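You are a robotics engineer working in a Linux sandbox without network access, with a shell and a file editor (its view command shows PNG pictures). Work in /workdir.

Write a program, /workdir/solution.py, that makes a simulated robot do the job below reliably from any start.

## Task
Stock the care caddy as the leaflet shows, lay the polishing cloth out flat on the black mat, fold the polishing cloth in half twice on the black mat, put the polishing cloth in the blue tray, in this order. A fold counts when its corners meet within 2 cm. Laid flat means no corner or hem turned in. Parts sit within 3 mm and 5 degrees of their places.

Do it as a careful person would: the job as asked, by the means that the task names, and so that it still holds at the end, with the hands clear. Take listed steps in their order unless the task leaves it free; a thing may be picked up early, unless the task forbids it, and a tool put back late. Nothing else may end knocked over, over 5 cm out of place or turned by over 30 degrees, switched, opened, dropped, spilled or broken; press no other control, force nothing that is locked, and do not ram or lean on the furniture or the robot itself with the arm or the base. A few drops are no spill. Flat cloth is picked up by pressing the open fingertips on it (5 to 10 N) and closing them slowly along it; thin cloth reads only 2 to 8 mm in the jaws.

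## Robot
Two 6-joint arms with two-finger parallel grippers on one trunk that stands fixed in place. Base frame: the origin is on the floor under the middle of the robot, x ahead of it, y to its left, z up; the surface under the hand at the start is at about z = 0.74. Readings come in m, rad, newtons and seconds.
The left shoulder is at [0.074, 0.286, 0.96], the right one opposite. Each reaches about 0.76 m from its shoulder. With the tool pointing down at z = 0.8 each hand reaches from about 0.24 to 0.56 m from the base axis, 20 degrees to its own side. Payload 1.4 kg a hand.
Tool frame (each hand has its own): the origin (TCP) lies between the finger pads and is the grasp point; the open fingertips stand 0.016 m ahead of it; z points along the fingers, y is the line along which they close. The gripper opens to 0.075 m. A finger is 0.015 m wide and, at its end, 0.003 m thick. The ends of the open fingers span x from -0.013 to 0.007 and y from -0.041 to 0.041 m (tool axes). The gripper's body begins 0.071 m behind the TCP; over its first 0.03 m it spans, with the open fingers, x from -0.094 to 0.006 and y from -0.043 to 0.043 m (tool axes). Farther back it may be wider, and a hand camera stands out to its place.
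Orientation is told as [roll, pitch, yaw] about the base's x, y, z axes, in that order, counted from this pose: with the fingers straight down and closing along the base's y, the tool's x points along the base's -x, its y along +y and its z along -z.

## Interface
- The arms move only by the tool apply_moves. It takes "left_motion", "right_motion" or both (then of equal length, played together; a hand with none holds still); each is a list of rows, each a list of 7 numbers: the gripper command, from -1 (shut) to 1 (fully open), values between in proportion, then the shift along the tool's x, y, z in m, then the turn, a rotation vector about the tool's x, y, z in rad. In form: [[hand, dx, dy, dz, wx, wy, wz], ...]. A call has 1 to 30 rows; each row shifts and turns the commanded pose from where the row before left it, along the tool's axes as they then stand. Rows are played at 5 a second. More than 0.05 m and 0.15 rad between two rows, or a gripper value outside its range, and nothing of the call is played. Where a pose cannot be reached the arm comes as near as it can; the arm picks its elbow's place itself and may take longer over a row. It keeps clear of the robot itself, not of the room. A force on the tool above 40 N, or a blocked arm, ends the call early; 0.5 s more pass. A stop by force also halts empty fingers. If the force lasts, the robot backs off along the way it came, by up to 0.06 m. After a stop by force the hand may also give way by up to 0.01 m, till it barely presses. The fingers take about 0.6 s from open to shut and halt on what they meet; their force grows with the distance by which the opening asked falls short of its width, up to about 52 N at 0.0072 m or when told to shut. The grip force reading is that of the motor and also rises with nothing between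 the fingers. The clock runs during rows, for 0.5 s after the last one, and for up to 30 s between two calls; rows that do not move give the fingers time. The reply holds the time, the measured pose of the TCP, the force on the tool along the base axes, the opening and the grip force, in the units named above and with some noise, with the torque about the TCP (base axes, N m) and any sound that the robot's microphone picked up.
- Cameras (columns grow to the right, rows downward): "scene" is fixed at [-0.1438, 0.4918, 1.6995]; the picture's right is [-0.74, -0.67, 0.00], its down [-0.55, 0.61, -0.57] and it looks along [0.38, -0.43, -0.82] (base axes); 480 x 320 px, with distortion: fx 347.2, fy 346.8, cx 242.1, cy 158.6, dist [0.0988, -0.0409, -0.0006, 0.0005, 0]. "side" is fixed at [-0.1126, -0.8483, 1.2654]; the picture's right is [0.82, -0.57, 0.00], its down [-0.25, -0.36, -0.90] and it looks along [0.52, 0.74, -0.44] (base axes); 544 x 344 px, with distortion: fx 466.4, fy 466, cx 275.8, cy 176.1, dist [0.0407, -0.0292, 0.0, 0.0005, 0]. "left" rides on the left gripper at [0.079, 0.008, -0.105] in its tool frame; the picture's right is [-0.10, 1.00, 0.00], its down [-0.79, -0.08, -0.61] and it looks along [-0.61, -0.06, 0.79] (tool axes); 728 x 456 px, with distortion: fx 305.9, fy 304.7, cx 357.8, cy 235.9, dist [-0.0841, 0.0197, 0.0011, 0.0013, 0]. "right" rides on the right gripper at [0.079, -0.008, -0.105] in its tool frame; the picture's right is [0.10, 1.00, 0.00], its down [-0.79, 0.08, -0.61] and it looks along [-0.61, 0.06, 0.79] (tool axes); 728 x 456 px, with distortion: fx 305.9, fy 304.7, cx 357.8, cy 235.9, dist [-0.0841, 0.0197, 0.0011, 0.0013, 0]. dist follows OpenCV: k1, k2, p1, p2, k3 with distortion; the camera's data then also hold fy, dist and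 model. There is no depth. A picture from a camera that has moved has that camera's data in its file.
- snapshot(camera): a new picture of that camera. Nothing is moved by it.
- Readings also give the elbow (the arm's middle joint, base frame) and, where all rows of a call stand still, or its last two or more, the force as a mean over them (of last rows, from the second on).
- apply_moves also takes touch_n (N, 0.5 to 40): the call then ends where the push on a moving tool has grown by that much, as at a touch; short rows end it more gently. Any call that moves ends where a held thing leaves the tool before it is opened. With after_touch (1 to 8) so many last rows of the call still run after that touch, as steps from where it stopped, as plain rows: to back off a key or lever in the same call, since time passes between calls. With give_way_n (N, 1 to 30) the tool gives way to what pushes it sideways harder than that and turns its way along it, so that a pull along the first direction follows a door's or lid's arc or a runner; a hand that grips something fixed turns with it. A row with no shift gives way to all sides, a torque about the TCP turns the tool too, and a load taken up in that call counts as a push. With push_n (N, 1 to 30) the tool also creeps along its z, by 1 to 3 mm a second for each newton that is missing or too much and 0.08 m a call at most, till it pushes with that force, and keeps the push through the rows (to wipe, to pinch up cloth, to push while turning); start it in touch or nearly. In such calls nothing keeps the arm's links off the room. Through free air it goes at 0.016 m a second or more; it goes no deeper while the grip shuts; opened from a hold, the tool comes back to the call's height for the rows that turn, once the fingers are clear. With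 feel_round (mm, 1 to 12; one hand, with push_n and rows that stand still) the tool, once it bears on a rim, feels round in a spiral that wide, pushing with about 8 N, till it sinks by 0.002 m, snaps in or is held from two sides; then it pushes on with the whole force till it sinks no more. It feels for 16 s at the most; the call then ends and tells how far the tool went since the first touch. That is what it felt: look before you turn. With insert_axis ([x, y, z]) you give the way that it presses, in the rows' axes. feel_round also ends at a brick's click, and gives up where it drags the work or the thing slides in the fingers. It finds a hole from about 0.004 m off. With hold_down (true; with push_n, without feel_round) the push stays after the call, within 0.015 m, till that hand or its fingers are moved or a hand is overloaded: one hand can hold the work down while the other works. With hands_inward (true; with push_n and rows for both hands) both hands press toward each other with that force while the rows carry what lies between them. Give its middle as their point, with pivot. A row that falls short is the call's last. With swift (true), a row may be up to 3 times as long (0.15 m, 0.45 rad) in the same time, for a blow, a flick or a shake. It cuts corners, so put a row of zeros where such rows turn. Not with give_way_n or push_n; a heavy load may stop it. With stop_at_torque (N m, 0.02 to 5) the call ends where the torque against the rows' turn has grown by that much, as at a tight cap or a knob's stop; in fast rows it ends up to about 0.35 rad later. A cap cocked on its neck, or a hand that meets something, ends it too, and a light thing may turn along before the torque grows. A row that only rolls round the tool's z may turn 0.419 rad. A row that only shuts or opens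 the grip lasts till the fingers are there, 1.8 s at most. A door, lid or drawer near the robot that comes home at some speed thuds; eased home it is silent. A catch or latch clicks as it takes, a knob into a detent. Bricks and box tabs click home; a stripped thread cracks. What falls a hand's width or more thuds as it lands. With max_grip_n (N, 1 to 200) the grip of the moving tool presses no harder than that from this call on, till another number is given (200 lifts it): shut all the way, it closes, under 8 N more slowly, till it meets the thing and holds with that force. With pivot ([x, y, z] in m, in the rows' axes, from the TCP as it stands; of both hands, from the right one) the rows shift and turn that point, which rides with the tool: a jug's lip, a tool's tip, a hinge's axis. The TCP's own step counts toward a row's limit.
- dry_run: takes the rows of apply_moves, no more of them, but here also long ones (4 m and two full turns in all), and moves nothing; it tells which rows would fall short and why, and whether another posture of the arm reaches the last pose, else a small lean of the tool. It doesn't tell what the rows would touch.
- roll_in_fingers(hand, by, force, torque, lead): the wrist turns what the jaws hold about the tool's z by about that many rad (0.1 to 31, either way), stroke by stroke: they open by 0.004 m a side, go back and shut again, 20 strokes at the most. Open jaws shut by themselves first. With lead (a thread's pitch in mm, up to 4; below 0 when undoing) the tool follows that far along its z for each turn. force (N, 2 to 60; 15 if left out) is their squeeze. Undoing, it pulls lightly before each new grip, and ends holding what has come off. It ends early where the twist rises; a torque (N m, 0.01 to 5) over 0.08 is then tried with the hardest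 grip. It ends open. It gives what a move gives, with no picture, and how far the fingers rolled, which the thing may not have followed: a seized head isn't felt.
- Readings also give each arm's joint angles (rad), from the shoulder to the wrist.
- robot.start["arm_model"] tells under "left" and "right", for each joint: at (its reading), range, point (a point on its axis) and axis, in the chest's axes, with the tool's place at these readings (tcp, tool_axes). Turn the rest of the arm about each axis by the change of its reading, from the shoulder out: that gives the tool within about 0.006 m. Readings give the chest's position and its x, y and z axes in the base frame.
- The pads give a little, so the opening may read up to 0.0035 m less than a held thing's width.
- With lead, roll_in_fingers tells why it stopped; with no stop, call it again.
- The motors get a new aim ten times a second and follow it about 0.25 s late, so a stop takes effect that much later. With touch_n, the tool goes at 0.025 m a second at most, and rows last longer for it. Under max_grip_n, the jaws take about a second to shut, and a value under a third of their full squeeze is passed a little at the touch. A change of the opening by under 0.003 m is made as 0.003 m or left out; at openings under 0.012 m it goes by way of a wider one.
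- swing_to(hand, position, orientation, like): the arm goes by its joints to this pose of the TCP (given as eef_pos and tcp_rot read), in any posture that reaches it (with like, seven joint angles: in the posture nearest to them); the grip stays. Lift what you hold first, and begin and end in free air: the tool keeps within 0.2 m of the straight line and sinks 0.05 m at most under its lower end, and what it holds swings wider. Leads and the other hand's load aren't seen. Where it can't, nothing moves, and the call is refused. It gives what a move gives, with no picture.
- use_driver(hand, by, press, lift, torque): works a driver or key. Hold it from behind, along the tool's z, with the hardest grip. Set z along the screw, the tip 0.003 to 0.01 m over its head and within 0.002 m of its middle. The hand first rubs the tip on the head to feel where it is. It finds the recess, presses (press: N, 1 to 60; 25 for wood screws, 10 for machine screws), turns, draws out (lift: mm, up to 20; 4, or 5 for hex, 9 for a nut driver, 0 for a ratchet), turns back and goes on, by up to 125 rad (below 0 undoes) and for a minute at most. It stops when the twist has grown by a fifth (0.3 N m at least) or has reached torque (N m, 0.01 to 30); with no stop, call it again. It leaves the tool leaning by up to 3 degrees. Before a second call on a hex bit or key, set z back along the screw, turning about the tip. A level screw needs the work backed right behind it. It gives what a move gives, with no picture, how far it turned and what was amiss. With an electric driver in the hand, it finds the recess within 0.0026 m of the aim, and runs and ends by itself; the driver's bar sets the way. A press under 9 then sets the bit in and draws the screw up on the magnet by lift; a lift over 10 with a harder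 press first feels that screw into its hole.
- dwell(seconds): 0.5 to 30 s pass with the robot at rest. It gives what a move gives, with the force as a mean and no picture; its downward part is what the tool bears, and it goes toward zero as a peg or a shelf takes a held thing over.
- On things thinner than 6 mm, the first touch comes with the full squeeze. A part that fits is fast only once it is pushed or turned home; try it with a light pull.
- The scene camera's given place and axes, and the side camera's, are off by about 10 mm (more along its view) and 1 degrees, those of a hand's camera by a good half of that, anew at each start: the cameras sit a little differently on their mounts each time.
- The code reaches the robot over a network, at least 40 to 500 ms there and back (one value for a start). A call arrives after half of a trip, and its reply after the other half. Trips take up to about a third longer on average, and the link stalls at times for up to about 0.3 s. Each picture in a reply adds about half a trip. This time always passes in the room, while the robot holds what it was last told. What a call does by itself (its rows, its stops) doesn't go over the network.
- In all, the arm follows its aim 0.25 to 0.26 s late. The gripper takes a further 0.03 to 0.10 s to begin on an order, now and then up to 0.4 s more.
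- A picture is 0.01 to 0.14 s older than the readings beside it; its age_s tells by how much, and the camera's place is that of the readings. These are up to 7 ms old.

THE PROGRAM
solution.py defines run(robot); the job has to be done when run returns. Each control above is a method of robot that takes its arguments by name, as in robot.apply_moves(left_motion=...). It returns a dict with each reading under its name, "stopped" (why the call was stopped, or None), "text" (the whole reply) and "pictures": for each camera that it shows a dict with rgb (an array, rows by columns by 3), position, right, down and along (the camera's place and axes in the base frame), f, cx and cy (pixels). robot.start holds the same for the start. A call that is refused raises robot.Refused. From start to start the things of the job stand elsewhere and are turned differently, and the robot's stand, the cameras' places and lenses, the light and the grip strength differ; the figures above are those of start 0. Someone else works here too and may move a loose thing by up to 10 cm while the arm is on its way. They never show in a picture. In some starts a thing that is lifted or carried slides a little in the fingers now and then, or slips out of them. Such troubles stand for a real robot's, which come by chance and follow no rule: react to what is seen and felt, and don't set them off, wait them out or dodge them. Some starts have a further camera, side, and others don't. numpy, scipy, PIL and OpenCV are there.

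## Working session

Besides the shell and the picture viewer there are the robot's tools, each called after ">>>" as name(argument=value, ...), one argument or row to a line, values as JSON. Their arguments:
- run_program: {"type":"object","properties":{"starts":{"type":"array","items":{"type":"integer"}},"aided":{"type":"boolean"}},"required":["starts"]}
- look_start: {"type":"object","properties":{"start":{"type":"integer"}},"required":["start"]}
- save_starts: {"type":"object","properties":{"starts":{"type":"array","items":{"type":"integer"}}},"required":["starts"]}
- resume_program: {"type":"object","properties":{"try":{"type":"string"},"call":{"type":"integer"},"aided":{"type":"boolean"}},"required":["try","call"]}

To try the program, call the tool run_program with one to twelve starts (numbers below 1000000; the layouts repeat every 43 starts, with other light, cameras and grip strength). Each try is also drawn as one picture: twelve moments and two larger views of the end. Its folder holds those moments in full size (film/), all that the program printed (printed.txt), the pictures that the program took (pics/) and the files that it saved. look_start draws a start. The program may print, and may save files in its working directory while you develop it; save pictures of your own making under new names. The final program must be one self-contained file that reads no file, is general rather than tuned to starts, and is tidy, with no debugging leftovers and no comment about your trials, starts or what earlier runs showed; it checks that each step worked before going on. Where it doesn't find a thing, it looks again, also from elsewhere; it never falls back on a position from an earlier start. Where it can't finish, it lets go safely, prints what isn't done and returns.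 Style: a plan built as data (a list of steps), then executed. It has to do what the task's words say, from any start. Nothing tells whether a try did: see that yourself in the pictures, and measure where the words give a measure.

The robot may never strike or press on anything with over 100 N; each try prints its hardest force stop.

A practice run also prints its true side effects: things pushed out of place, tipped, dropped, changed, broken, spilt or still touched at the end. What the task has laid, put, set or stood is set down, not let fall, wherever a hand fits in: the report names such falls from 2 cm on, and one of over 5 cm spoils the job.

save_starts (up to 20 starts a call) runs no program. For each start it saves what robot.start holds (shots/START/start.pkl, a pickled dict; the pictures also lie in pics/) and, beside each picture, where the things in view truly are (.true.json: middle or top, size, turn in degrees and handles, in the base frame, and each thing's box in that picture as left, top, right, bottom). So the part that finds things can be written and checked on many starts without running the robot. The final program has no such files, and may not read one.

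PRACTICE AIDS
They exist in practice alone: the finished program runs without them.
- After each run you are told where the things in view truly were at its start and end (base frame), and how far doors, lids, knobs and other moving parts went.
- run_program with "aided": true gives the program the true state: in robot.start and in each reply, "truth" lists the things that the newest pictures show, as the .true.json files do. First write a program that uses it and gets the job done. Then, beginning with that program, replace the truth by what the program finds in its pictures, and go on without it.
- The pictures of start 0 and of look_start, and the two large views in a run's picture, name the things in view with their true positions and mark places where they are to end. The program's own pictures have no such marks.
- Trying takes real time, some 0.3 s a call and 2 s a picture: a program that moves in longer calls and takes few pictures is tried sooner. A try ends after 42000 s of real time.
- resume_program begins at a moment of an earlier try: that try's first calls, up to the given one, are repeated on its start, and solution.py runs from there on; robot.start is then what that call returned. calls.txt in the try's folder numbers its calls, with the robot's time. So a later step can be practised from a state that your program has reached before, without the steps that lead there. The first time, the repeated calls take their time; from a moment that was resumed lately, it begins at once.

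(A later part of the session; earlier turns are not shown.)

```bash
cd /workdir && cat src/h_cloth_hands.py && cat src/f_cell.py
```

```text
class Grasp:
    """A place to pinch the cloth, the way into the cloth from there, and the tip that it was measured from."""

    def __init__(self, point, inward, tip=None):
        self.point, self.inward, self.tip = np.array(point, float), inward, tip


class Track:
    """One hand's way with the cloth: its poses from the pinch on, and how far it turns on the way."""

    def __init__(self, side, grasp, cost, poses, turn=0.0):
        self.side, self.grasp, self.cost, self.poses, self.turn = side, grasp, cost, poses, turn
        self.bulk = None

    def inward(self):
        return rot(self.turn * UP) @ self.grasp.inward


class ClothHands:
    """Finding the cloth, and pinching, sliding and releasing it."""

    WIDTH, FORCE, DEPTH = 0.045, 7.0, 0.026
    ROUNDS, LEVEL = 2, 1.0

    def __init__(self, cell):
        self.cell, self.hands = cell, cell.hands
        self.seen = self.quad = None

    @property
    def middle(self):
        return at_height(self.cell.mat.place, MAT_Z)

    def on_ground(self, point):
        return at_height(point, self.cell.ground(point))

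    def footprint(self, views, centre, half, step=0.001):
        things, walls = [[thing for name, thing in self.cell.room.things.items() if name in names] for names in ([*HOLES, "caddy"], ["leaflet"])]
        return Footprint(views, centre, half, self.cell.ground(centre) + 0.003, things, step, walls)

    def close_up(self, side, centre, half=0.1):
        return self.footprint([self.cell.look(side)], centre, half)

    @staticmethod
    def tip_in(cloth, near, outward, within=0.045):
        tip = cloth.outermost(near, outward, within)
        if tip is None:
            raise Hindered("the cloth is not where it was seen")
        return tip

    def view_of_mat(self, side):
        """A picture, set right by the mat's edges where it shows them."""
        view, mat = self.cell.look(side), self.cell.mat
        cloth = ndimage.binary_dilation(view.cached(clothiness) > 0.7, iterations=6)
        seen = sight(view, mat, mat.place, (10, 5, 3), [0.008] * 3 + [0.015] * 3, cloth)
        if seen and seen[2] > 0.6:
            view.pose = view.tool @ nudge(seen[0]) @ view.mount
        return view

    def look_round(self, centre, views):
        """The cloth near this point, from as many more pictures as it takes to see all its edge."""
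        side = "left" if centre[1] > self.middle[1] else "right"
        for back, yaw in [(0.16, -0.35), (0.13, 0.45), (0.05, -1.1), (0.05, 1.1)]:
            views = views + [self.cell.look_at(side, centre, back, 0.22, yaw)]
            cloth = self.footprint(views, centre, 0.26)
            if len(views) > 1 and cloth.free.all():
                break
        return cloth

    def find(self):
        """Looks for the cloth on the mat, and round the mat if it is not there."""
        cell, (x, y, _) = self.cell, self.middle
        with contextlib.suppress(Hindered):
            cell.travel({side: cell.stance(side, [max(x - 0.06, 0.27), y + hand.sign * 0.21, 1.06], -hand.sign * 0.9)
                         for side, hand in self.hands.items()}, dict.fromkeys(SIDES, OPEN_WIDTH), rest=1)
        views = [self.view_of_mat(side) for side in SIDES]
        rough = self.footprint(views, self.middle, 0.56, 0.004)
        places = [rough.middle] * bool(rough.area > 0.006) + list(self.middle + [[0.12, 0.36, 0], [-0.1, 0.36, 0], [0, -0.3, 0], [-0.15, 0, 0]])
        for place in places:
            on_mat = cell.ground(place) == MAT_Z
            self.seen = self.footprint(views, place, 0.28)
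            if not (on_mat and self.seen.area > 0.006 and self.seen.free.all()):
                self.seen = self.look_round(place, views * on_mat)
            if self.seen.area > 0.006:
                self.quad = Quad(self.seen)
                return
        raise Trouble("the polishing cloth was not found")

    def on_mat(self):
        return bool(np.all(np.abs(apply(inverse(level_frame(self.cell.mat.place)), self.seen.outline)[:, :2]) < MAT_HALF))

    def holds(self, side):
        return self.hands[side].grip < -0.9 and 0.0005 < self.hands[side].width < 0.03

    def on_table(self, side, points, yaws, width):
        """For each yaw, the least lean (nan if there is none) at which both fingertips can stand on this point, or on each of several."""
        leans, fitting = np.radians([0, 8, 16, -8, 24, 32, -16, 40]), True
        for point in np.atleast_2d(points):
            poses = with_tips_at(point, tool_axes(np.asarray(yaws, float)[:, None], leans))
            beyond = shifted(poses, 0.025 * UP + 0.012 * level(self.cell.radial(side, point)))
            fitting &= (self.cell.room_at(side, poses, width + 0.005) > 0.002) & (self.cell.room_at(side, beyond, width) > 0.002)
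        return np.where(fitting.any(axis=1), leans[fitting.argmax(axis=1)], np.nan)

    def options(self, side, points, ridge, width=WIDTH):
        """Ways to set the fingers on these points, as (cost, yaw, lean); best with the ridge between them along that heading."""
        radial = self.cell.radial(side, np.atleast_2d(points)[0])
        yaws = radial + wrap(ridge - radial + np.radians(np.arange(0, 360, 15)))
        return sorted((0.5 * abs(wrap(yaw - ridge, math.pi)) + 0.8 * abs(lean) + 0.1 * abs(yaw - radial), yaw, lean)
                      for yaw, lean in zip(yaws, self.on_table(side, points, yaws, width)) if np.isfinite(lean))

    def along(self, side, stations, yaw, lean, turn):
        """Poses through stations (point, share of the turn done); the last stands on the table. None if out of reach."""
        poses = []
        for point, share in stations[:-1]:
            poses.append(self.cell.leaning(side, point, tool_axes(yaw + share * turn, lean * max(0.0, 1 - 2 * share))))
            if poses[-1] is None:
                return None
        end = stations[-1][0]
        last = self.on_table(side, end, [yaw + turn], 0.03)[0]
        if np.isfinite(last):
            return poses + [with_tips_at(end, tool_axes(yaw + turn, last))]
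        last = self.cell.leaning(side, end + 0.008 * UP, tool_axes(yaw + turn), width=0.03)
        return None if last is None else poses + [last]

    def track(self, side, grasp, option, stations, turn=0.0):
        cost, yaw, lean = option
        poses = self.along(side, stations, yaw, lean, turn) if stations else []
        if poses is None:
            return None
        poses = [with_tips_at(grasp.point, tool_axes(yaw, lean))] + poses
        return Track(side, grasp, cost + 0.8 * math.acos(min(1.0, -poses[-1][2, 2])) + 3 * abs(poses[-1][2, 1]), poses, turn)

    def teams(self, tracks, count=3):
        """The cheapest few choices (cost, a track for each hand that has any) in which the arms keep clear of each other."""
        waiting = {side: [Track(side, None, 0.0, [self.cell.home(side)])] for side in SIDES if side not in tracks}
        pairs = itertools.product(*[filter(None, {**tracks, **waiting}[side]) for side in SIDES])
        found = []
        for pair in sorted(pairs, key=lambda pair: pair[0].cost + pair[1].cost):
            for track in pair:
                track.bulk = track.bulk or self.cell.bulk_at(track.side, track.poses, self.WIDTH)
            if between(pair[0].bulk, pair[1].bulk).min() > 0.012:
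                found.append((pair[0].cost + pair[1].cost, [track for track in pair if track.grasp]))
                if len(found) == count:
                    break
        return found

    def pick(self, teams, width=WIDTH):
        """The cheapest of these teams that the robot itself lets through."""
        for _, team in sorted(teams, key=lambda team: team[0])[:8]:
            closer = {track.side: [0, -0.015 * self.hands[track.side].sign * (len(team) - 1), 0] for track in team}
            if self.cell.can({track.side: [shifted(track.poses[0], closer[track.side])] + track.poses for track in team}, width):
                return team
        raise Hindered("the hands cannot get at the cloth there")

    def hover(self, poses, width, height=0.065):
        """Brings the fingers over these poses at that width; a hand with none goes home."""
        cell = self.cell
        goals = {side: cell.above(side, poses[side], height) if side in poses else cell.home(side) for side in SIDES}
        cell.travel(goals, dict.fromkeys(poses, width), rest=1)

    def approach(self, poses):
        """Brings the fingertips exactly over these poses, close above the cloth."""
        self.cell.move({side: [raised(pose, 0.018), raised(pose, 0.009)] for side, pose in poses.items()}, speed=0.12, rest=1)
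        self.cell.rig.trim(list(poses))

    def press(self, poses, force):
        """Sets the fingertips down at these poses, and leans on both alike with about this force."""
        self.approach(poses)
        self.cell.move(poses, speed=0.12, rest=2)
        for _ in range(self.ROUNDS):
            goals = {}
            for side, pose in poses.items():
                hand, now = self.hands[side], self.cell.pose(side)
                over = hand.force[2] - force
                turn = rot(self.LEVEL * (rotvec(pose[:3, :3] @ now[:3, :3].T) @ now[:3, 0]) * now[:3, 0])
                goals[side] = with_tips_at(tips_of(hand.goal) + np.clip(over / (1200 if over > 0 else 450), -0.012, 0.012) * UP, turn @ hand.goal[:3, :3])
            self.cell.rig.go(goals, rest=1)

    def touch(self, poses, force):
        """Lets the shut fingertips creep down at these poses till they bear on the cloth."""
        self.approach(poses)
        self.cell.move({side: raised(pose, 0.002) for side, pose in poses.items()}, speed=0.12)
        self.cell.rig.play({side: [(self.hands[side].goal, -1.0)] * 4 for side in poses}, push_n=force)

    def pinch(self, poses, width=WIDTH, force=FORCE, lift=0.04):
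        """Presses the open fingertips on the cloth, closes them and lifts a little. Returns the hands that hold it."""
        cell, hands = self.cell, {side: self.hands[side] for side in poses}
        self.press(poses, force)
        grips = [grip_for(w) for w in np.linspace(width, 0.006, round(width / 0.009))] + [-1.0]
        for _ in range(2):
            if not cell.rig.play({side: [(hand.goal, grip) for grip in grips if grip <= max(hand.grip, -1.0)] for side, hand in hands.items()}):
                break
        cell.move({side: cell.above(side, pose, lift) for side, pose in poses.items()}, dict.fromkeys(poses, -1.0), speed=0.12, persist=True)
        return [side for side in poses if self.holds(side)]

    def carry(self, ways, speed=0.13):
        """Takes the hands through these poses, and on past any that they cannot quite reach."""
        while self.cell.move(ways, speed=speed, persist=True) and self.cell.rig.legs_left:
            ways = {side: way[-self.cell.rig.legs_left:] for side, way in ways.items()}

    def lower(self, sides):
        """Brings those of these hands that hold the cloth in the air over the mat, and down."""
        cell, ways = self.cell, {}
        for side in sides:
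            point = cell.tips(side)
            if self.holds(side) and point[2] > MAT_Z + 0.03:
                spot = np.clip(point, np.maximum(self.middle - 0.16, [0.3, -1, 0]), self.middle + 0.16)
                ways[side] = [cell.stance(side, at_height(spot, z), heading(cell.pose(side)[:3, 1]) - math.pi / 2) for z in (point[2], MAT_Z + 0.008)]
        if ways:
            self.carry(ways)

    def lift_off(self, sides):
        self.cell.move({side: self.cell.above(side, self.cell.pose(side), 0.06) for side in sides}, persist=True)

    def let_go(self, inwards, width=WIDTH, wipe=0.0):
        """Opens the fingers on the table, the inner one staying where it is; wipes outward by so much, and lifts them."""
        cell, paths = self.cell, {}
        self.lower(inwards)
        for side, inward in inwards.items():
            closing = cell.pose(side)[:3, 1] * [1, 1, 0]
            away = -width / 2 * (closing @ inward) * closing
            paths[side] = [(shifted(self.hands[side].goal, share * away), grip_for(share * width)) for share in (0.25, 0.5, 0.75, 1, 1)]
        if cell.rig.play(paths):
            cell.set_grips(dict.fromkeys(inwards, grip_for(width)), 3)
        if wipe:
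            cell.shift({side: 0.006 * UP - wipe * inward for side, inward in inwards.items()}, speed=0.06)
        self.lift_off(inwards)

    def put_down(self):
        """Lowers whatever the hands hold to the mat, and opens them."""
        holding = [side for side in SIDES if self.holds(side)]
        if holding:
            self.let_go(dict.fromkeys(holding, np.zeros(3)))

    def strokes(self, side, start, end, yaw=None):
        """Tracks on which the shut fingertips slide along the table from start to end, best at this yaw."""
        return [Track(side, Grasp(start, unit(start - end)), cost, [with_tips_at(point, tool_axes(yaw, lean)) for point in (start, end)])
                for cost, yaw, lean in self.options(side, [start, end], self.cell.radial(side, start) if yaw is None else yaw, 0.01)[:9]]

    def slide(self, team, force=4.0):
        """Presses the shut fingertips on the cloth and draws it along their tracks."""
        self.hover({track.side: track.poses[0] for track in team}, 0.0, 0.035)
        self.touch({track.side: track.poses[0] for track in team}, force)
        self.cell.shift({track.side: (track.poses[1] - track.poses[0])[:3, 3] for track in team}, speed=0.06, push_n=force)
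        self.lift_off([track.side for track in team])

    def drag(self, sides, start, by):
        """One of these hands draws the cloth along from a point."""
        start = at_height(start, MAT_Z)
        self.slide(self.pick([team for side in sides for team in self.teams({side: self.strokes(side, start, start + by)})], 0.0))


class Cell:
    """The robot in true coordinates: moves, pictures and the lie of the table."""

    def __init__(self, robot):
        self.rig = Rig(robot)
        self.hands = self.rig.hands
        self.calibration = Calibration(self.rig)
        self.arms = self.calibration.arms
        self.room = Room()
        self.mat = self.tray = self.caddy = None

    def pose(self, side):
        return self.arms[side].now()

    def tips(self, side):
        return tips_of(self.pose(side))

    def radial(self, side, point):
        return heading(np.asarray(point[:2]) - self.hands[side].arm.base[:2])

    def balls(self, side, poses, width):
        arm = self.hands[side].arm
        return arm_balls(arm, arm.solve(poses), width)

    def bulk(self, side, q, width):
        """The arm's balls both where it truly is and where the robot takes it to be, at one posture or several."""
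        model = self.arms[side]
        q = np.atleast_2d(q)
        return arm_balls(model.arm, np.stack([q, q - model.bend(model.loads(q.mean(axis=0)), model.errors)]), width)

    def bulk_at(self, side, poses, width):
        return self.bulk(side, self.hands[side].arm.solve(np.array(poses)), width)

    def room_at(self, side, poses, width, skip=()):
        """How much room the arm has at a pose, or at each of several; -1 where it cannot get there."""
        arm = self.hands[side].arm
        q = arm.solve(poses)
        return np.where(self.arms[side].allows(q), self.room.clearance(arm_balls(arm, q, width), skip), -1.0)

    def leaning(self, side, point, axes, least=0.0, width=0.0):
        """The pose with the fingertips at this point that leans out from these axes no more than it must."""
        leans = least + np.radians(np.arange(0, 86, 5))
        poses = with_tips_at(point, rot(np.outer(leans, level(self.radial(side, point) - math.pi / 2))) @ axes)
        fitting = np.flatnonzero(self.room_at(side, poses, width) > 0.004)
        return poses[fitting[0]] if len(fitting) else None

    def above(self, side, pose, height):
        """A pose drawn back from this one by that height, leaning out if the arm's reach asks for it."""
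        back = -height * unit(pose[:3, 2] - UP)
        found = self.leaning(side, tips_of(pose) + back, pose[:3, :3])
        return self.hands[side].arm.nearest(shifted(pose, back)) if found is None else found

    def stance(self, side, point, yaw=None, least=0.0):
        yaw = self.radial(side, point) if yaw is None else yaw
        pose = self.leaning(side, np.array(point, float), tool_axes(yaw), least)
        if pose is None:
            raise Hindered(f"the {side} hand cannot reach {np.round(point, 2)}")
        return pose

    def home(self, side):
        middle = 0.0 if self.mat is None else self.mat.place[1]
        return self.stance(side, [0.27, middle + self.hands[side].sign * 0.42, 0.98])

    def move(self, goals, grips=None, **options):
        """Moves the hands to true poses, or through lists of them. Returns why it stopped early, or None."""
        readings = {side: [self.arms[side].reading_for(pose) for pose in (goal if isinstance(goal, list) else [goal])]
                    for side, goal in goals.items()}
        return self.rig.go(readings, grips, **options)

    def can(self, ways, width):
        """Whether the robot itself would let the hands through these poses; a hand with none goes home."""
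        paths = {}
        for side in SIDES:
            way = ways.get(side, [self.home(side)])
            point = tips_of(way[0])
            way = [self.stance(side, [max(point[0], 0.28), point[1], max(point[2], 0.88)])] + way
            paths[side] = [(self.arms[side].reading_for(pose), grip_for(width)) for pose in way]
        return self.rig.foresee(paths)

    def shift(self, shifts, grips=None, **options):
        return self.rig.go({side: shifted(self.hands[side].goal, by) for side, by in shifts.items()}, grips, **options)

    def bend(self, side, changes, **options):
        """Turns joints by each of these changes in turn, leaving the others where friction holds them."""
        hand = self.hands[side]
        return self.rig.go({side: list(hand.arm.forward(hand.arm.solve(hand.goal) + np.array(changes)))}, **options)

    def ground(self, point):
        return MAT_Z if np.all(np.abs(apply(inverse(level_frame(self.mat.place)), point)[:2]) < MAT_HALF) else TABLE_Z

    def set_grips(self, grips, rows=1):
        paths = {}
        for side, grip in grips.items():
            hand = self.hands[side]
            paths[side] = [(hand.goal, g) for g in np.linspace(hand.grip, grip, rows + 1)[1:]]
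        return self.rig.play(paths)

    def sweep(self, side, poses):
        """The arm's postures all along its way, by its joints, through these poses."""
        q = self.hands[side].arm.solve(np.array(poses))
        return np.vstack([np.linspace(a, b, 12) for a, b in zip(q, q[1:])])

    def way(self, side, start, goal, width):
        """The shortest of a few ways between two poses that keeps clear of the room."""
        ways = [[goal]]
        for height in (0.86, 0.92, 0.98):
            up, over = [self.leaning(side, at_height(tips_of(pose), max(height, tips_of(pose)[2])), pose[:3, :3], width=width)
                        for pose in (start, goal)]
            ways += [[pose for pose in via if pose is not None] + [goal] for via in ([up], [over], [up, over])]
        ways.append(ways[-1][:1] + [self.home(side)] + ways[-1][1:])
        rooms = []
        for way in ways:
            room = self.room.clearance(arm_balls(self.hands[side].arm, self.sweep(side, [start] + way), width))
            if room.min() > min(0.02, room[0], room[-1]) - 0.002:
                return way
            rooms.append(room.min())
        return ways[int(np.argmax(rooms))]

    def schedule(self, goals, widths):
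        """Stages, each a way for one hand or both, that take the hands to their goals clear of each other."""
        orders = [[goals]] + [[{side: goals[side]} for side in order] for order in (list(goals), list(goals)[::-1])]
        for side in SIDES:
            orders.append([{side: self.home(side)}] + [{s: goals[s]} for s in (other_side(side), side) if s in goals])
        tried = []
        for order in orders:
            now, stages, room = {side: self.pose(side) for side in SIDES}, [], []
            for stage in order:
                ways = {side: self.way(side, now[side], goal, widths[side]) for side, goal in stage.items()}
                legs = max(len(way) for way in ways.values())
                ends = {**now, **stage}
                sweeps = [self.sweep(side, ([now[side]] + ways.get(side, []) + [ends[side]] * legs)[:legs + 1]) for side in SIDES]
                room += list(between(*[self.bulk(side, q, widths[side]) for side, q in zip(SIDES, sweeps)]).min(axis=0))
                now = ends
                stages.append(ways)
            if min(room) > min(0.015, room[0], room[-1]) - 0.002:
                return stages
            tried.append((min(room), stages))
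        return max(tried, key=lambda t: t[0])[1]

    def travel(self, goals, widths=None, speed=0.25, rest=0):
        """Takes the hands through free air to these poses, with their fingers at these widths."""
        grips = {side: grip_for(width) for side, width in (widths or {}).items()}
        for _ in range(3):
            spans = {side: max(hand.width, (widths or {}).get(side, 0.0)) for side, hand in self.hands.items()}
            for stage in self.schedule(goals, spans):
                if self.move(stage, grips, speed=speed, rest=rest, by_joints=True, persist=True):
                    self.shift({side: [0, hand.sign * 0.03, 0.02] for side, hand in self.hands.items()})
                    break
            if all(np.dot(gap(self.pose(side), goal), (1, 0.2)) < 0.03 for side, goal in goals.items()):
                return
        raise Hindered("a hand could not get to where it was sent")

    def withdraw(self):
        self.travel({side: self.home(side) for side in SIDES}, dict.fromkeys(SIDES, OPEN_WIDTH))

    def is_withdrawn(self):
        return all(gap(self.pose(side), self.home(side))[0] < 0.04 for side in SIDES)

    def look(self, side):
        view = self.arms[side].adopt(View(self.rig.picture(side)))
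        other = other_side(side)
        view.hide_balls(*self.balls(other, self.pose(other), self.hands[other].width))
        view.hide_ledge(TRUNK_X + 0.006, TRUNK_Z)
        return view

    def look_at(self, side, point, back, height, yaw=0.0):
        """A picture taken with the open hand this far short of a point, at this height over the table."""
        point = at_height(point, TABLE_Z + height) - back * level(yaw)
        with contextlib.suppress(Hindered):
            self.travel({side: self.stance(side, [max(point[0], 0.25), *point[1:]], yaw)}, {side: OPEN_WIDTH}, rest=1)
        return self.look(side)

    def learn(self, views, landmarks, reaches=(12, 6, 3)):
        """Fits the arms' errors anew, with what these pictures show of the landmarks."""
        for view in views:
            for landmark in landmarks:
                seen = sight(view, landmark, landmark.place, reaches, [0.01] * 3 + [0.02] * 3)
                if seen and seen[2] > 0.5:
                    self.calibration.note(view, landmark, *seen[:2], landmark.place)
        self.calibration.refit()
        for view in views:
            self.arms[view.side].settle(view)

    def find(self, kind, side, views, hidden=False):
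        """The tray or the caddy, on this hand's side of the mat; looks from other places if these pictures do not show it."""
        centre = self.mat.place[:2] + [0.0, self.hands[side].sign * 0.34]
        stances = [(0.03, 0.28, 0.0), (0.1, 0.3, 0.5), (0.1, 0.3, -0.5), (-0.08, 0.24, 0.0)]
        while True:
            score, found = max([(0.0, None)] + [locate(view, kind, centre, 0.19, 30, hidden) for view in views], key=lambda f: f[0])
            if score > 0.3:
                self.room.things[kind.name] = (Rim if kind is Tray else Block)(*found.box())
                return found
            if not stances:
                raise Trouble(f"the {kind.name} was not found")
            views, hidden = [self.look_at(side, centre, *stances.pop(0))], False

    def find_mat(self):
        views = [self.arms[side].adopt(View(self.rig.robot.start["pictures"][side])) for side in SIDES]
        for side in SIDES + (None,):
            score, place = max((match_rectangle(view, Mat, (0.42, 0.0), 0.25) for view in views), key=lambda m: m[0])
            if score > 0.9:
                self.mat = Mat(place)
                return views
            if side is None:
                raise Trouble("the black mat was not found")
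            sign = self.hands[side].sign
            views.append(self.look_at(side, [0.4, sign * 0.12], 0.08, 0.3, -sign * 0.5))

    def survey(self):
        """Finds the mat, learns both arms' errors from views of it, and finds what stands round it."""
        views = self.find_mat()
        middle = self.mat.place
        for back, out, z, lean, turn in [(0.10, 0.20, 0.95, 0, -45), (0.12, 0.13, 1.06, 15, -10),
                                         (0.16, 0.14, 0.93, 0, 30), (-0.02, 0.20, 0.95, 0, -55)]:
            goals = {}
            for side, hand in self.hands.items():
                point = [max(middle[0] - back, 0.27), middle[1] + hand.sign * out, z - 0.016]
                yaw = self.radial(side, point) + hand.sign * math.radians(turn)
                goals[side] = self.stance(side, point, yaw, math.radians(lean))
            self.travel(goals, rest=1)
            views += [self.look(side) for side in SIDES]
        for view in views:
            score, place = match_rectangle(view, Mat, middle, 0.06)
            seen = score > 0.9 and sight(view, self.mat, place, (25, 14, 8, 4, 3), [0.02] * 3 + [0.05] * 3)
            if seen and seen[2] > 0.5:
                self.calibration.note(view, self.mat, *seen[:2], place)
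        self.learn(views, [])
        self.calibration.sightings.clear()
        self.learn(views, [self.mat])
        score, foot = match_leaflet(views, self.mat)
        if score < 0.4:
            score, foot = match_leaflet(views + [self.look_at("right", middle, 0.08, 0.3, 0.0)], self.mat)
        if score >= 0.4:
            sheet = frame(rot(foot[2] * UP) @ rot([0, 0.32, 0]), at_height(foot, TABLE_Z))
            self.room.things["leaflet"] = Block(sheet @ frame(np.eye(3), [0.045, 0, 0.14]), (0.05, LEAFLET_WIDTH / 2 + 0.02, 0.15))
        for side, hand in self.hands.items():
            beside = frame(np.eye(3), [0.5, self.mat.place[1] + hand.sign * 0.79, 0.72])
            self.room.things[side + " bench"] = Block(beside, (0.4, 0.2, 0.1))
        self.tray = self.find(Tray, "left", views)
        self.caddy = self.find(Caddy, "right", views)
```

```bash
cd /workdir && cat dev/hooks.py && cat src/c_view.py && cat src/g_cloth_sight.py && ls runs/158_start5/views
```

```text
# ---------------- development hooks ----------------
import pickle, time, os, sys, traceback
np.set_printoptions(precision=3, suppress=True, linewidth=200)
_LOG = open('log.txt', 'w')
_STATE = dict(calls=0, truth={}, t0=time.time(), shots=0, t=0, label='G', was='')
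def say(*a):
    print(f"[{_STATE['calls']} t{_STATE['t']} r{time.time()-_STATE['t0']:.0f}]", *a, file=_LOG, flush=True)
def TR(name='polishing cloth'):
    return _STATE['truth'].get(name)
class Spy:
    def __init__(self, robot):
        self._r = robot; self.start = robot.start; self.Refused = robot.Refused
        _STATE['truth'].update({t['name']: t for t in robot.start.get('truth', [])})
    def __getattr__(self, name):
        f = getattr(self._r, name)
        def call(**kw):
            r = f(**kw); _STATE['calls'] += 1; _STATE['t'] = r.get('t', _STATE['t'])
            _STATE['truth'].update({t['name']: t for t in r.get('truth', [])})
            odd = {k: v for k, v in r.items() if k not in ('text', 'truth', 'pictures', 't', 'taken') and not k.startswith(('left_', 'right_', 'chest')) and 'joints allow' not in k and k != 'stops so far' and v is not None}
            if odd and name != 'dry_run': say('   note', name, {k: v for k, v in kw.items() if 'motion' not in k}, str(odd)[:330])
            if name == 'dry_run' and 'short' in r['text']: print(_STATE['calls'], 'DRY', {k: v for k, v in odd.items()}, file=_CALLS, flush=True)
            return r
        return call
    def __getstate__(self): return dict(start=self.start)
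    def __setstate__(self, d): self.__dict__.update(d); self._r = None
_look = Cell.look
def _spy_look(self, side, *a, **k):
    v = _look(self, side, *a, **k); _STATE['shots'] += 1
    os.makedirs('views', exist_ok=True)
    v.name = f"{_STATE['calls']:03d}_{side}"
    d = {k: x for k, x in v.__dict__.items() if k not in ('images', 'hidden', 'rgb')}
    d['png'] = cv2.imencode('.png', v.rgb)[1]; d['hid'] = np.packbits(v.hidden); d['truth'] = dict(_STATE['truth']); d['tag'] = _STATE.get('tag')
    d['tools'] = {s: self.pose(s) for s in SIDES}; d['widths'] = {s: self.hands[s].width for s in SIDES}; d['mat'] = None if self.mat is None else self.mat.place
    pickle.dump(d, open(f'views/{v.name}.pkl', 'wb'))
    return v
Cell.look = _spy_look
def tag(t): _STATE['tag'] = t
_CALLS = open('calls.log', 'w')
_take = Rig.take
def _spy_take(self, reply):
    r = _take(self, reply); c = _STATE.get('cell')
    if c: print(_STATE['calls'], _STATE['t'], sys._getframe(2).f_code.co_name, *[f"{s[0]} tips {((c.tips(s) - MAT_Z*UP)*1000).round().astype(int).tolist()} aim {((h.aim - h.pose)[:3, 3]*1000).round().astype(int).tolist()} F {h.force.round(1).tolist()} w {h.width*1000:.1f} tilt {c.pose(s)[2, 1]*1000:.0f} |".replace(', ', ',') for s, h in self.hands.items()], file=_CALLS, flush=True)
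    return r
Rig.take = _spy_take
_cell = Cell.__init__
def _spy_cell(self, robot): _cell(self, robot); _STATE['cell'] = self
Cell.__init__ = _spy_cell


class View:
    """A picture with its lens, and the camera's pose (right, down, along) in the base frame."""

    def __init__(self, picture):
        self.rgb = np.ascontiguousarray(picture["rgb"], np.uint8)
        self.height, self.width = self.rgb.shape[:2]
        self.focal = np.array([picture["f"], picture.get("fy", picture["f"])], float)
        self.centre = np.array([picture["cx"], picture["cy"]], float)
        self.dist = np.array(picture.get("dist", np.zeros(5)), float)
        axes = np.column_stack([picture["right"], picture["down"], picture["along"]])
        self.told = frame(Rotation.from_matrix(axes).as_matrix(), picture["position"])
        self.pose = self.told.copy()
        self.hidden = np.zeros((self.height, self.width), bool)
        self.images = {}

    def cached(self, convert):
        if convert not in self.images:
            self.images[convert] = convert(self.rgb)
        return self.images[convert]

    def lens(self, local):
        """Pixels of points given in the camera's own axes; nan where they are far out of sight."""
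        depth = np.maximum(local[..., 2], 1e-6)
        x, y = local[..., 0] / depth, local[..., 1] / depth
        r2 = x * x + y * y
        k1, k2, p1, p2, k3 = self.dist
        gain = np.where(r2 < 4.0, 1 + r2 * (k1 + r2 * (k2 + r2 * k3)), np.nan)
        u = x * gain + 2 * p1 * x * y + p2 * (r2 + 2 * x * x)
        v = y * gain + p1 * (r2 + 2 * y * y) + 2 * p2 * x * y
        return np.stack([u, v], -1) * self.focal + self.centre

    def project(self, points, pose=None):
        return self.lens(apply(inverse(self.pose if pose is None else pose), points))

    def local_rays(self, pixels):
        matrix = np.array([[self.focal[0], 0, self.centre[0]], [0, self.focal[1], self.centre[1]], [0, 0, 1]])
        pixels = np.asarray(pixels, float)
        flat = cv2.undistortPointsIter(pixels.reshape(-1, 1, 2), matrix, self.dist, None, None,
                                       (cv2.TERM_CRITERIA_COUNT, 20, 0)).reshape(pixels.shape)
        return np.concatenate([flat, np.ones_like(flat[..., :1])], -1)

    def rays(self, pixels):
        return self.local_rays(pixels) @ self.pose[:3, :3].T

    def on_plane(self, pixels, z):
        rays, eye = self.rays(pixels), self.pose[:3, 3]
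        return eye + rays * ((z - eye[2]) / np.minimum(rays[..., 2:], -1e-6))

    def hide_balls(self, middles, radii):
        mask = np.zeros(self.hidden.shape, np.uint8)
        local = apply(inverse(self.pose), middles)
        for point, pixel, radius in zip(local, self.lens(local), radii):
            if np.isfinite(pixel).all():
                size = self.focal[0] * radius * np.linalg.norm(point) / point[2] ** 2
                cv2.circle(mask, (round(pixel[0]), round(pixel[1])), round(size) + 3, 1, -1)
        self.hidden = self.hidden | (mask > 0)

    def hide_ledge(self, x, z):
        """Hides what lies behind a level ledge that ends at this x."""
        pixels = np.stack(np.meshgrid(np.arange(4, self.width, 8), np.arange(4, self.height, 8)), -1)
        ledge = (self.on_plane(pixels, z)[..., 0] < x) & (self.rays(pixels)[..., 2] < 0)
        self.hidden = self.hidden | (cv2.resize(ledge.astype(np.float32), (self.width, self.height)) > 0.1)

    def covered_by(self, points, grow=0):
        """Mask of the pixels that a convex solid with these corners covers."""
        mask = np.zeros(self.hidden.shape, np.uint8)
        pixels = self.project(points)
        pixels = pixels[np.isfinite(pixels).all(axis=1)]
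        if len(pixels) > 2:
            hull = cv2.convexHull(np.round(pixels).astype(np.int32))
            cv2.polylines(cv2.fillConvexPoly(mask, hull, 1), [hull], True, 1, 2 * grow + 1)
        return mask > 0

    def inside(self, pixels, margin=0):
        u, v = pixels[..., 0], pixels[..., 1]
        return (u >= margin) & (v >= margin) & (u <= self.width - 1 - margin) & (v <= self.height - 1 - margin)


def sample(image, pixels):
    """The image's values at these pixels (rows by columns by 2); zero outside."""
    pixels = np.nan_to_num(pixels, nan=-9.0).astype(np.float32)
    return cv2.remap(image, pixels[..., 0], pixels[..., 1], cv2.INTER_LINEAR, borderValue=0)


def log_colours(rgb, blur=0.8):
    return np.log(cv2.GaussianBlur(rgb.astype(np.float32), (0, 0), blur) + 8.0)


def greenness(rgb, blur=0.8):
    logs = log_colours(rgb, blur)
    return logs[..., 1] - 0.5 * (logs[..., 0] + logs[..., 2])


def along_line(a, b, count):
    return np.asarray(a, float) + np.outer((np.arange(count) + 0.5) / count, np.subtract(b, a))


def picture_normals(project, points, tangents, outward):
    """Pixels of outline points, and unit normals there that point the way of outward."""
    pixels = project(points)
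    ahead = project(points + 1e-4 * tangents) - pixels
    normals = ahead[:, ::-1] * [1, -1] / np.maximum(np.linalg.norm(ahead, axis=1, keepdims=True), 1e-12)
    flip = np.sum(normals * (project(points + 1e-4 * outward) - pixels), axis=1) < 0
    return pixels, np.where(flip[:, None], -normals, normals)


def profiles(image, pixels, normals, reach):
    """Values along each normal, from -reach to reach pixels, smoothed along the outline."""
    line = pixels[:, None] + np.arange(-reach, reach + 1)[None, :, None] * normals[:, None]
    beside = (normals[:, ::-1] * [1, -1])[:, None]
    return sum(sample(image, line + k * beside) for k in (-1.5, 0, 1.5)) / 3


def peaks(score):
    """Offset from the middle column of each row's highest value, to a fraction, and that value."""
    rows = np.arange(len(score))
    best = np.argmax(score[:, 1:-1], axis=1) + 1
    before, top, after = score[rows, best - 1], score[rows, best], score[rows, best + 1]
    fraction = 0.5 * (after - before) / np.maximum(2 * top - before - after, 1e-9)
    real = (top >= before) & (top >= after)
    return best + np.clip(fraction, -0.5, 0.5) - (score.shape[1] - 1) / 2, np.where(real, top, 0.0)


def fit(residuals, guess, spread, scale=1.0, rounds=6):
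    """Least squares that shrugs off outliers; the unknowns are held near zero by their spread."""
    x, spread = np.array(guess, float), np.asarray(spread, float)
    for _ in range(rounds):
        now = np.nan_to_num(residuals(x), nan=99.0)
        columns = [np.nan_to_num(residuals(x + 1e-6 * e), nan=99.0) - now for e in np.eye(len(x))]
        jacobian = np.array(columns).T * 1e6 * spread
        step = np.zeros(len(x))
        for _ in range(5):
            weighted = jacobian.T / (scale ** 2 + (now + jacobian @ step) ** 2)
            step = -np.linalg.solve(weighted @ jacobian + np.eye(len(x)), weighted @ now + x / spread)
        x += step * spread
        if np.abs(step).max() < 1e-3:
            break
    return x


# A finger's corners as (tool x, distance outward from its inner face, tool z).
FINGER_TIP = np.array([[0.007, 0.0, 0.016], [0.007, 0.002, 0.016], [0.007, 0.0065, -0.011],
                       [-0.004, 0.0, 0.017], [-0.004, 0.002, 0.017], [-0.025, 0.0, -0.011], [-0.025, 0.0065, -0.011]])
FINGER_ROOT = np.array([[0.007, 0.0, -0.011], [0.007, 0.0065, -0.011], [-0.025, 0.0, -0.011], [-0.025, 0.0065, -0.011],
                        [0.007, 0.023, -0.047], [0.008, 0.023, -0.07], [0.008, 0.0, -0.07],
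                        [-0.068, 0.0, -0.07], [-0.068, 0.023, -0.07]])
GRIPPER_BODY = np.array([[x, y, z] for x in (0.008, -0.094) for y in (-0.043, 0.043) for z in (-0.062, -0.11)])


def finger_points(shape, width, sign):
    return shape * [1, sign, 1] + [0, sign * width / 2, 0]


def gripper_mask(view, mount, width, grow=4):
    """Pixels in which a hand's camera sees its own gripper."""
    mask = np.zeros((view.height, view.width), np.uint8)
    solids = [finger_points(shape, width, sign) for shape in (FINGER_TIP, FINGER_ROOT) for sign in (-1, 1)]
    for solid in solids + [GRIPPER_BODY]:
        local = apply(inverse(mount), solid)
        pixels = np.nan_to_num(view.lens(local), nan=2000.0)
        cv2.fillConvexPoly(mask, cv2.convexHull(np.round(pixels).astype(np.int32)), 1)
    return cv2.dilate(mask, cv2.getStructuringElement(cv2.MORPH_ELLIPSE, (2 * grow + 1,) * 2)) > 0


def finger_outline():
    """Points on the outline of the open fingers, with tangents and outward directions (tool axes)."""
    lines = [([0.007, 0.002, 0.016], [0.007, 0.0065, -0.011], [0, 1, 0], 12),
             ([0.007, 0.0065, -0.011], [0.007, 0.02, -0.04], [0, 1, 0], 8),
             ([0.007, 0.0, 0.016], [0.007, 0.002, 0.016], [0, 0, 1], 6),
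             ([0.007, 0.0, 0.016], [-0.004, 0.0, 0.017], [0, -1, 0], 6),
             ([-0.004, 0.0, 0.017], [-0.03, 0.0, -0.0205], [0, -1, 0], 12)]
    points, tangents, outward = [], [], []
    for sign in (-1, 1):
        for a, b, out, count in lines:
            a, b = finger_points(np.array([a, b]), OPEN_WIDTH, sign)
            points.append(along_line(a, b, count))
            tangents += [unit(b - a)] * count
            outward += [np.multiply(out, [1, sign, 1])] * count
    return np.vstack(points), np.array(tangents), np.array(outward, float)


def find_mount(views, told):
    """The camera's true pose on its hand, from the dark outline of the open fingers in its pictures."""
    view = views[0]
    light = np.max([log_colours(v.rgb).max(axis=2) for v in views], axis=0)
    points, tangents, outward = finger_outline()
    _, normals = picture_normals(lambda p: view.project(p, told), points, tangents, outward)
    across, deep = np.arange(-0.018, 0.0181, 0.0012), np.arange(-0.036, 0.0361, 0.003)
    shifts = np.stack(np.meshgrid(across, across, deep), -1).reshape(-1, 3)
    pixels = view.lens(apply(inverse(told), points)[None] - shifts[:, None])
    soft = cv2.GaussianBlur(light, (0, 0), 1.2)
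    contrast = np.clip(sample(soft, pixels + 3 * normals) - sample(soft, pixels - 2 * normals), -0.5, 0.5)
    six = np.r_[shifts[np.argmax(contrast.sum(axis=1))], 0, 0, 0]
    for reach in (5, 3):
        pixels, normals = picture_normals(lambda p: view.project(p, told @ nudge(six)), points, tangents, outward)
        offset, strength = peaks(np.gradient(profiles(np.exp(light / 2), pixels, normals, reach), axis=1))
        seen, keep = pixels + offset[:, None] * normals, strength > 0.2
        six = fit(lambda x: np.sum((view.project(points, told @ nudge(x)) - seen) * normals, axis=1)[keep],
                  six, [0.03] * 3 + [0.004] * 3, scale=0.7)
    return told @ nudge(six)


class Tip:
    """A pointed place on the cloth's outline, the way into the cloth from it, and the chance that it is a corner."""

    def __init__(self, point, inward, index, chance=1.0):
        self.point, self.inward, self.index, self.chance = point, inward, index, chance


class Footprint:
    """The cloth as seen from above, put together from pictures."""

    def __init__(self, views, centre, half, z, things=(), step=0.001, walls=()):
        self.grid, self.step = level_grid([*centre[:2], 0], (half, half), step, z), step
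        lowest = np.full(self.grid.shape[:2], np.inf, np.float32)
        for view in views:
            pixels = view.project(self.grid)
            hidden = np.any([view.hidden] + [view.covered_by(thing.corners(), 4) for thing in things], axis=0)
            seen = sample((~hidden).astype(np.float32), pixels) > 0.99
            lowest = np.where(seen, np.minimum(lowest, sample(view.cached(clothiness), pixels)), lowest)
        for wall in walls:
            lowest[wall.distance(self.grid) < 0] = 0
        self.known = np.isfinite(lowest)
        mask = cv2.morphologyEx((self.known & (lowest > 1)).astype(np.uint8), cv2.MORPH_OPEN, None)
        count, labels, stats, _ = cv2.connectedComponentsWithStats(mask)
        self.area, self.middle, self.outline, self.free = 0.0, np.array(centre), np.zeros((0, 3)), np.zeros(0, bool)
        if count > 1:
            self.mask = ndimage.binary_fill_holes(labels == 1 + np.argmax(stats[1:, cv2.CC_STAT_AREA]))
            self.area = self.mask.sum() * step ** 2
            self.middle = self.grid[self.mask].mean(axis=0)
            self.trace()

    def trace(self):
        """The outline, anticlockwise at even steps, and which of its points are truly the cloth's edge."""
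        contour = max(cv2.findContours(self.mask.astype(np.uint8), cv2.RETR_EXTERNAL, cv2.CHAIN_APPROX_NONE)[0], key=len)[:, 0]
        free = ndimage.binary_erosion(self.known, iterations=3)[contour[:, 1], contour[:, 0]]
        points = ndimage.gaussian_filter1d(self.grid[contour[:, 1], contour[:, 0]], 1.0, axis=0, mode="wrap")
        if np.cross(points - self.middle, np.roll(points, -1, axis=0) - self.middle)[:, 2].sum() < 0:
            points, free = points[::-1], free[::-1]
        run = np.r_[0, np.cumsum(np.linalg.norm(np.diff(points, axis=0, append=points[:1]), axis=1))]
        at = np.arange(0, run[-1], self.step)
        self.outline = np.column_stack([np.interp(at, run, np.r_[column, column[0]]) for column in points.T])
        self.free = np.interp(at, run, np.r_[free, free[0]]) > 0.99

    def at(self, index):
        return self.outline[index % len(self.outline)]

    def straight_run(self, index, way, tolerance=0.004):
        """For how many steps the outline runs straight on from a point."""
        best = 0
        for length in range(20, min(320, len(self.outline) // 2), 5):
            piece = self.at(index + way * np.arange(3, length))
            if np.ptp(piece @ np.cross(UP, unit(piece[-1] - piece[0]))) > tolerance + 0.02 * length * self.step:
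                break
            best = length
        return best

    def tips(self, span=22, widest=2.3):
        if len(self.outline) < 6 * span:
            return []
        back, ahead = (np.roll(self.outline, k, axis=0) - self.outline for k in (span, -span))
        angles = np.arctan2(np.cross(ahead, back)[:, 2], np.sum(ahead * back, axis=1)) % (2 * math.pi)
        sharpest = angles == ndimage.minimum_filter1d(angles, 2 * span + 1, mode="wrap")
        clear = ndimage.minimum_filter1d(self.free, span + 1, mode="wrap")
        found = []
        for i in np.flatnonzero(sharpest & clear & (angles < widest)):
            inward = unit(unit(back[i]) + unit(ahead[i]))
            index = i - 8 + np.argmin(self.at(i + np.arange(-8, 9)) @ inward)
            around = self.mask[np.linalg.norm(self.grid - self.at(index), axis=2) < 0.05].mean()
            odds = math.exp(3.8 - 15.5 * around - 2.6 * max(angles[i] - 1.7, 0) + 34 * self.area)
            found.append(Tip(self.at(index), inward, index, odds / (1 + odds)))
        return found

    def hem_chance(self, first, second):
        """The chance that two tips are the ends of one hem."""
        length, count = apart(first.point, second.point), len(self.outline)
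        run = abs(wrap(first.index - second.index, count)) * self.step
        beside = (self.outline - first.point) @ np.cross(UP, unit(second.point - first.point))
        odds = 4 * first.chance * second.chance * math.exp(
            -18 * min(beside.max(), -beside.min()) - 40 * max(run - 0.3, 0) - 10 * max(0.26 - length, 0) - 89 * max(length - 0.285, 0))
        return odds / (1 + odds)

    def corner(self, near, inward, reach):
        """Where the two hems that run toward a place would meet, or None if they are not both in view."""
        offsets, meeting = self.outline[self.free] - near, np.array(near)
        hems = [rot(turn * UP) @ inward for turn in (math.pi / 4, -math.pi / 4)]
        for along, across in (hems, hems[::-1]):
            on_hem = (np.abs(offsets @ along - reach) < 0.03) & (np.abs(offsets @ across) < 0.03)
            if on_hem.sum() < 12:
                return None
            meeting += np.median(offsets[on_hem] @ across) * across
        return meeting

    def bluntness(self, near, inward, depth=0.01):
        """How much seems cut off the square corner near a place."""
        offsets = self.grid[self.mask] - near
        within = offsets[np.linalg.norm(offsets, axis=1) < 0.06] @ inward
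        return np.sum(within < within.min() + depth) * self.step ** 2 / (2 * depth) - depth / 2 if len(within) else 0.06

    def outermost(self, near, outward, within=0.045):
        """The point of the cloth's edge near a place that lies farthest in a direction, or None if it is not in view."""
        close = np.flatnonzero(np.linalg.norm((self.outline - near)[:, :2], axis=1) < within)
        index = close[np.argmax(self.outline[close] @ outward)] if len(close) else None
        return self.outline[index] if index is not None and self.free[index] and apart(self.outline[index], near) < within - 0.003 else None


class Quad:
    """The four straight sides that best fit a footprint; its corners go anticlockwise from the near right one."""

    def __init__(self, footprint):
        outline = footprint.outline
        box = cv2.boxPoints(cv2.minAreaRect((outline[:, :2] * 1000).astype(np.float32))) / 1000
        box = np.column_stack([box, outline[:4, 2]])
        box = box[np.argsort(heading(box - box.mean(axis=0)))]
        lines, self.dent = [], 0.0
        for start, end, last in zip(box, np.roll(box, -1, axis=0), np.roll(box, 1, axis=0)):
            along, across = [(outline - start) @ way / (way @ way) for way in (end - start, last - start)]
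            on_side = (np.abs(along - 0.5) < 0.36) & (across < 0.5)
            slope, offset = np.polyfit(along[on_side], across[on_side], 1) if on_side.sum() > 10 else (0, 0)
            lines.append(np.cross(*[at_height(start + s * (end - start) + (offset + slope * s) * (last - start), 1) for s in (0, 1)]))
            self.dent = max(self.dent, np.max((across - offset - slope * along)[on_side], initial=0) * apart(start, last))
        meetings = np.cross(lines, np.roll(lines, 1, axis=0))
        self.corners = np.array([at_height(point / point[2], box[0, 2]) for point in meetings])
        self.middle = self.corners.mean(axis=0)
        edges = np.roll(self.corners, -1, axis=0) - self.corners
        self.sides = np.linalg.norm(edges, axis=1)
        self.inwards = np.array([unit(unit(after) - unit(before)) for after, before in zip(edges, np.roll(edges, 1, axis=0))])
        self.missing = np.array([np.min((outline - corner) @ inward) for corner, inward in zip(self.corners, self.inwards)])
        self.blunt = np.array([footprint.bluntness(corner, inward) for corner, inward in zip(self.corners, self.inwards)])
        self.yaw = heading(edges[0] - edges[2] + np.cross(edges[1] - edges[3], UP))
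        self.size = np.array([self.sides[::2].mean(), self.sides[1::2].mean()])
        self.box = np.array([apart(*box[:2]), apart(*box[1:3])])
        self.fill = footprint.area / self.box.prod()


def clothiness(rgb):
    """Over 1 where the picture shows the yellow cloth."""
    yellow = yellowness(rgb)
    logs = log_colours(rgb)
    tint = np.median(np.append(yellow[(np.abs(yellow) < 0.25) & (np.abs(greenness(rgb)) < 0.1)], 0.0))
    glare = np.clip((np.exp(logs[..., :2].min(axis=2)) - 215) / 30, 0, 1)
    needed = 0.30 - 0.24 * glare
    return (np.minimum((yellow - tint) / needed, 3) * (logs[..., 0] > logs[..., 1] - 0.1)).astype(np.float32)
148_left.pkl
149_right.pkl
151_left.pkl
154_left.pkl
161_left.pkl
164_left.pkl
167_right.pkl
177_right.pkl
179_right.pkl
181_right.pkl
186_left.pkl
187_right.pkl
```

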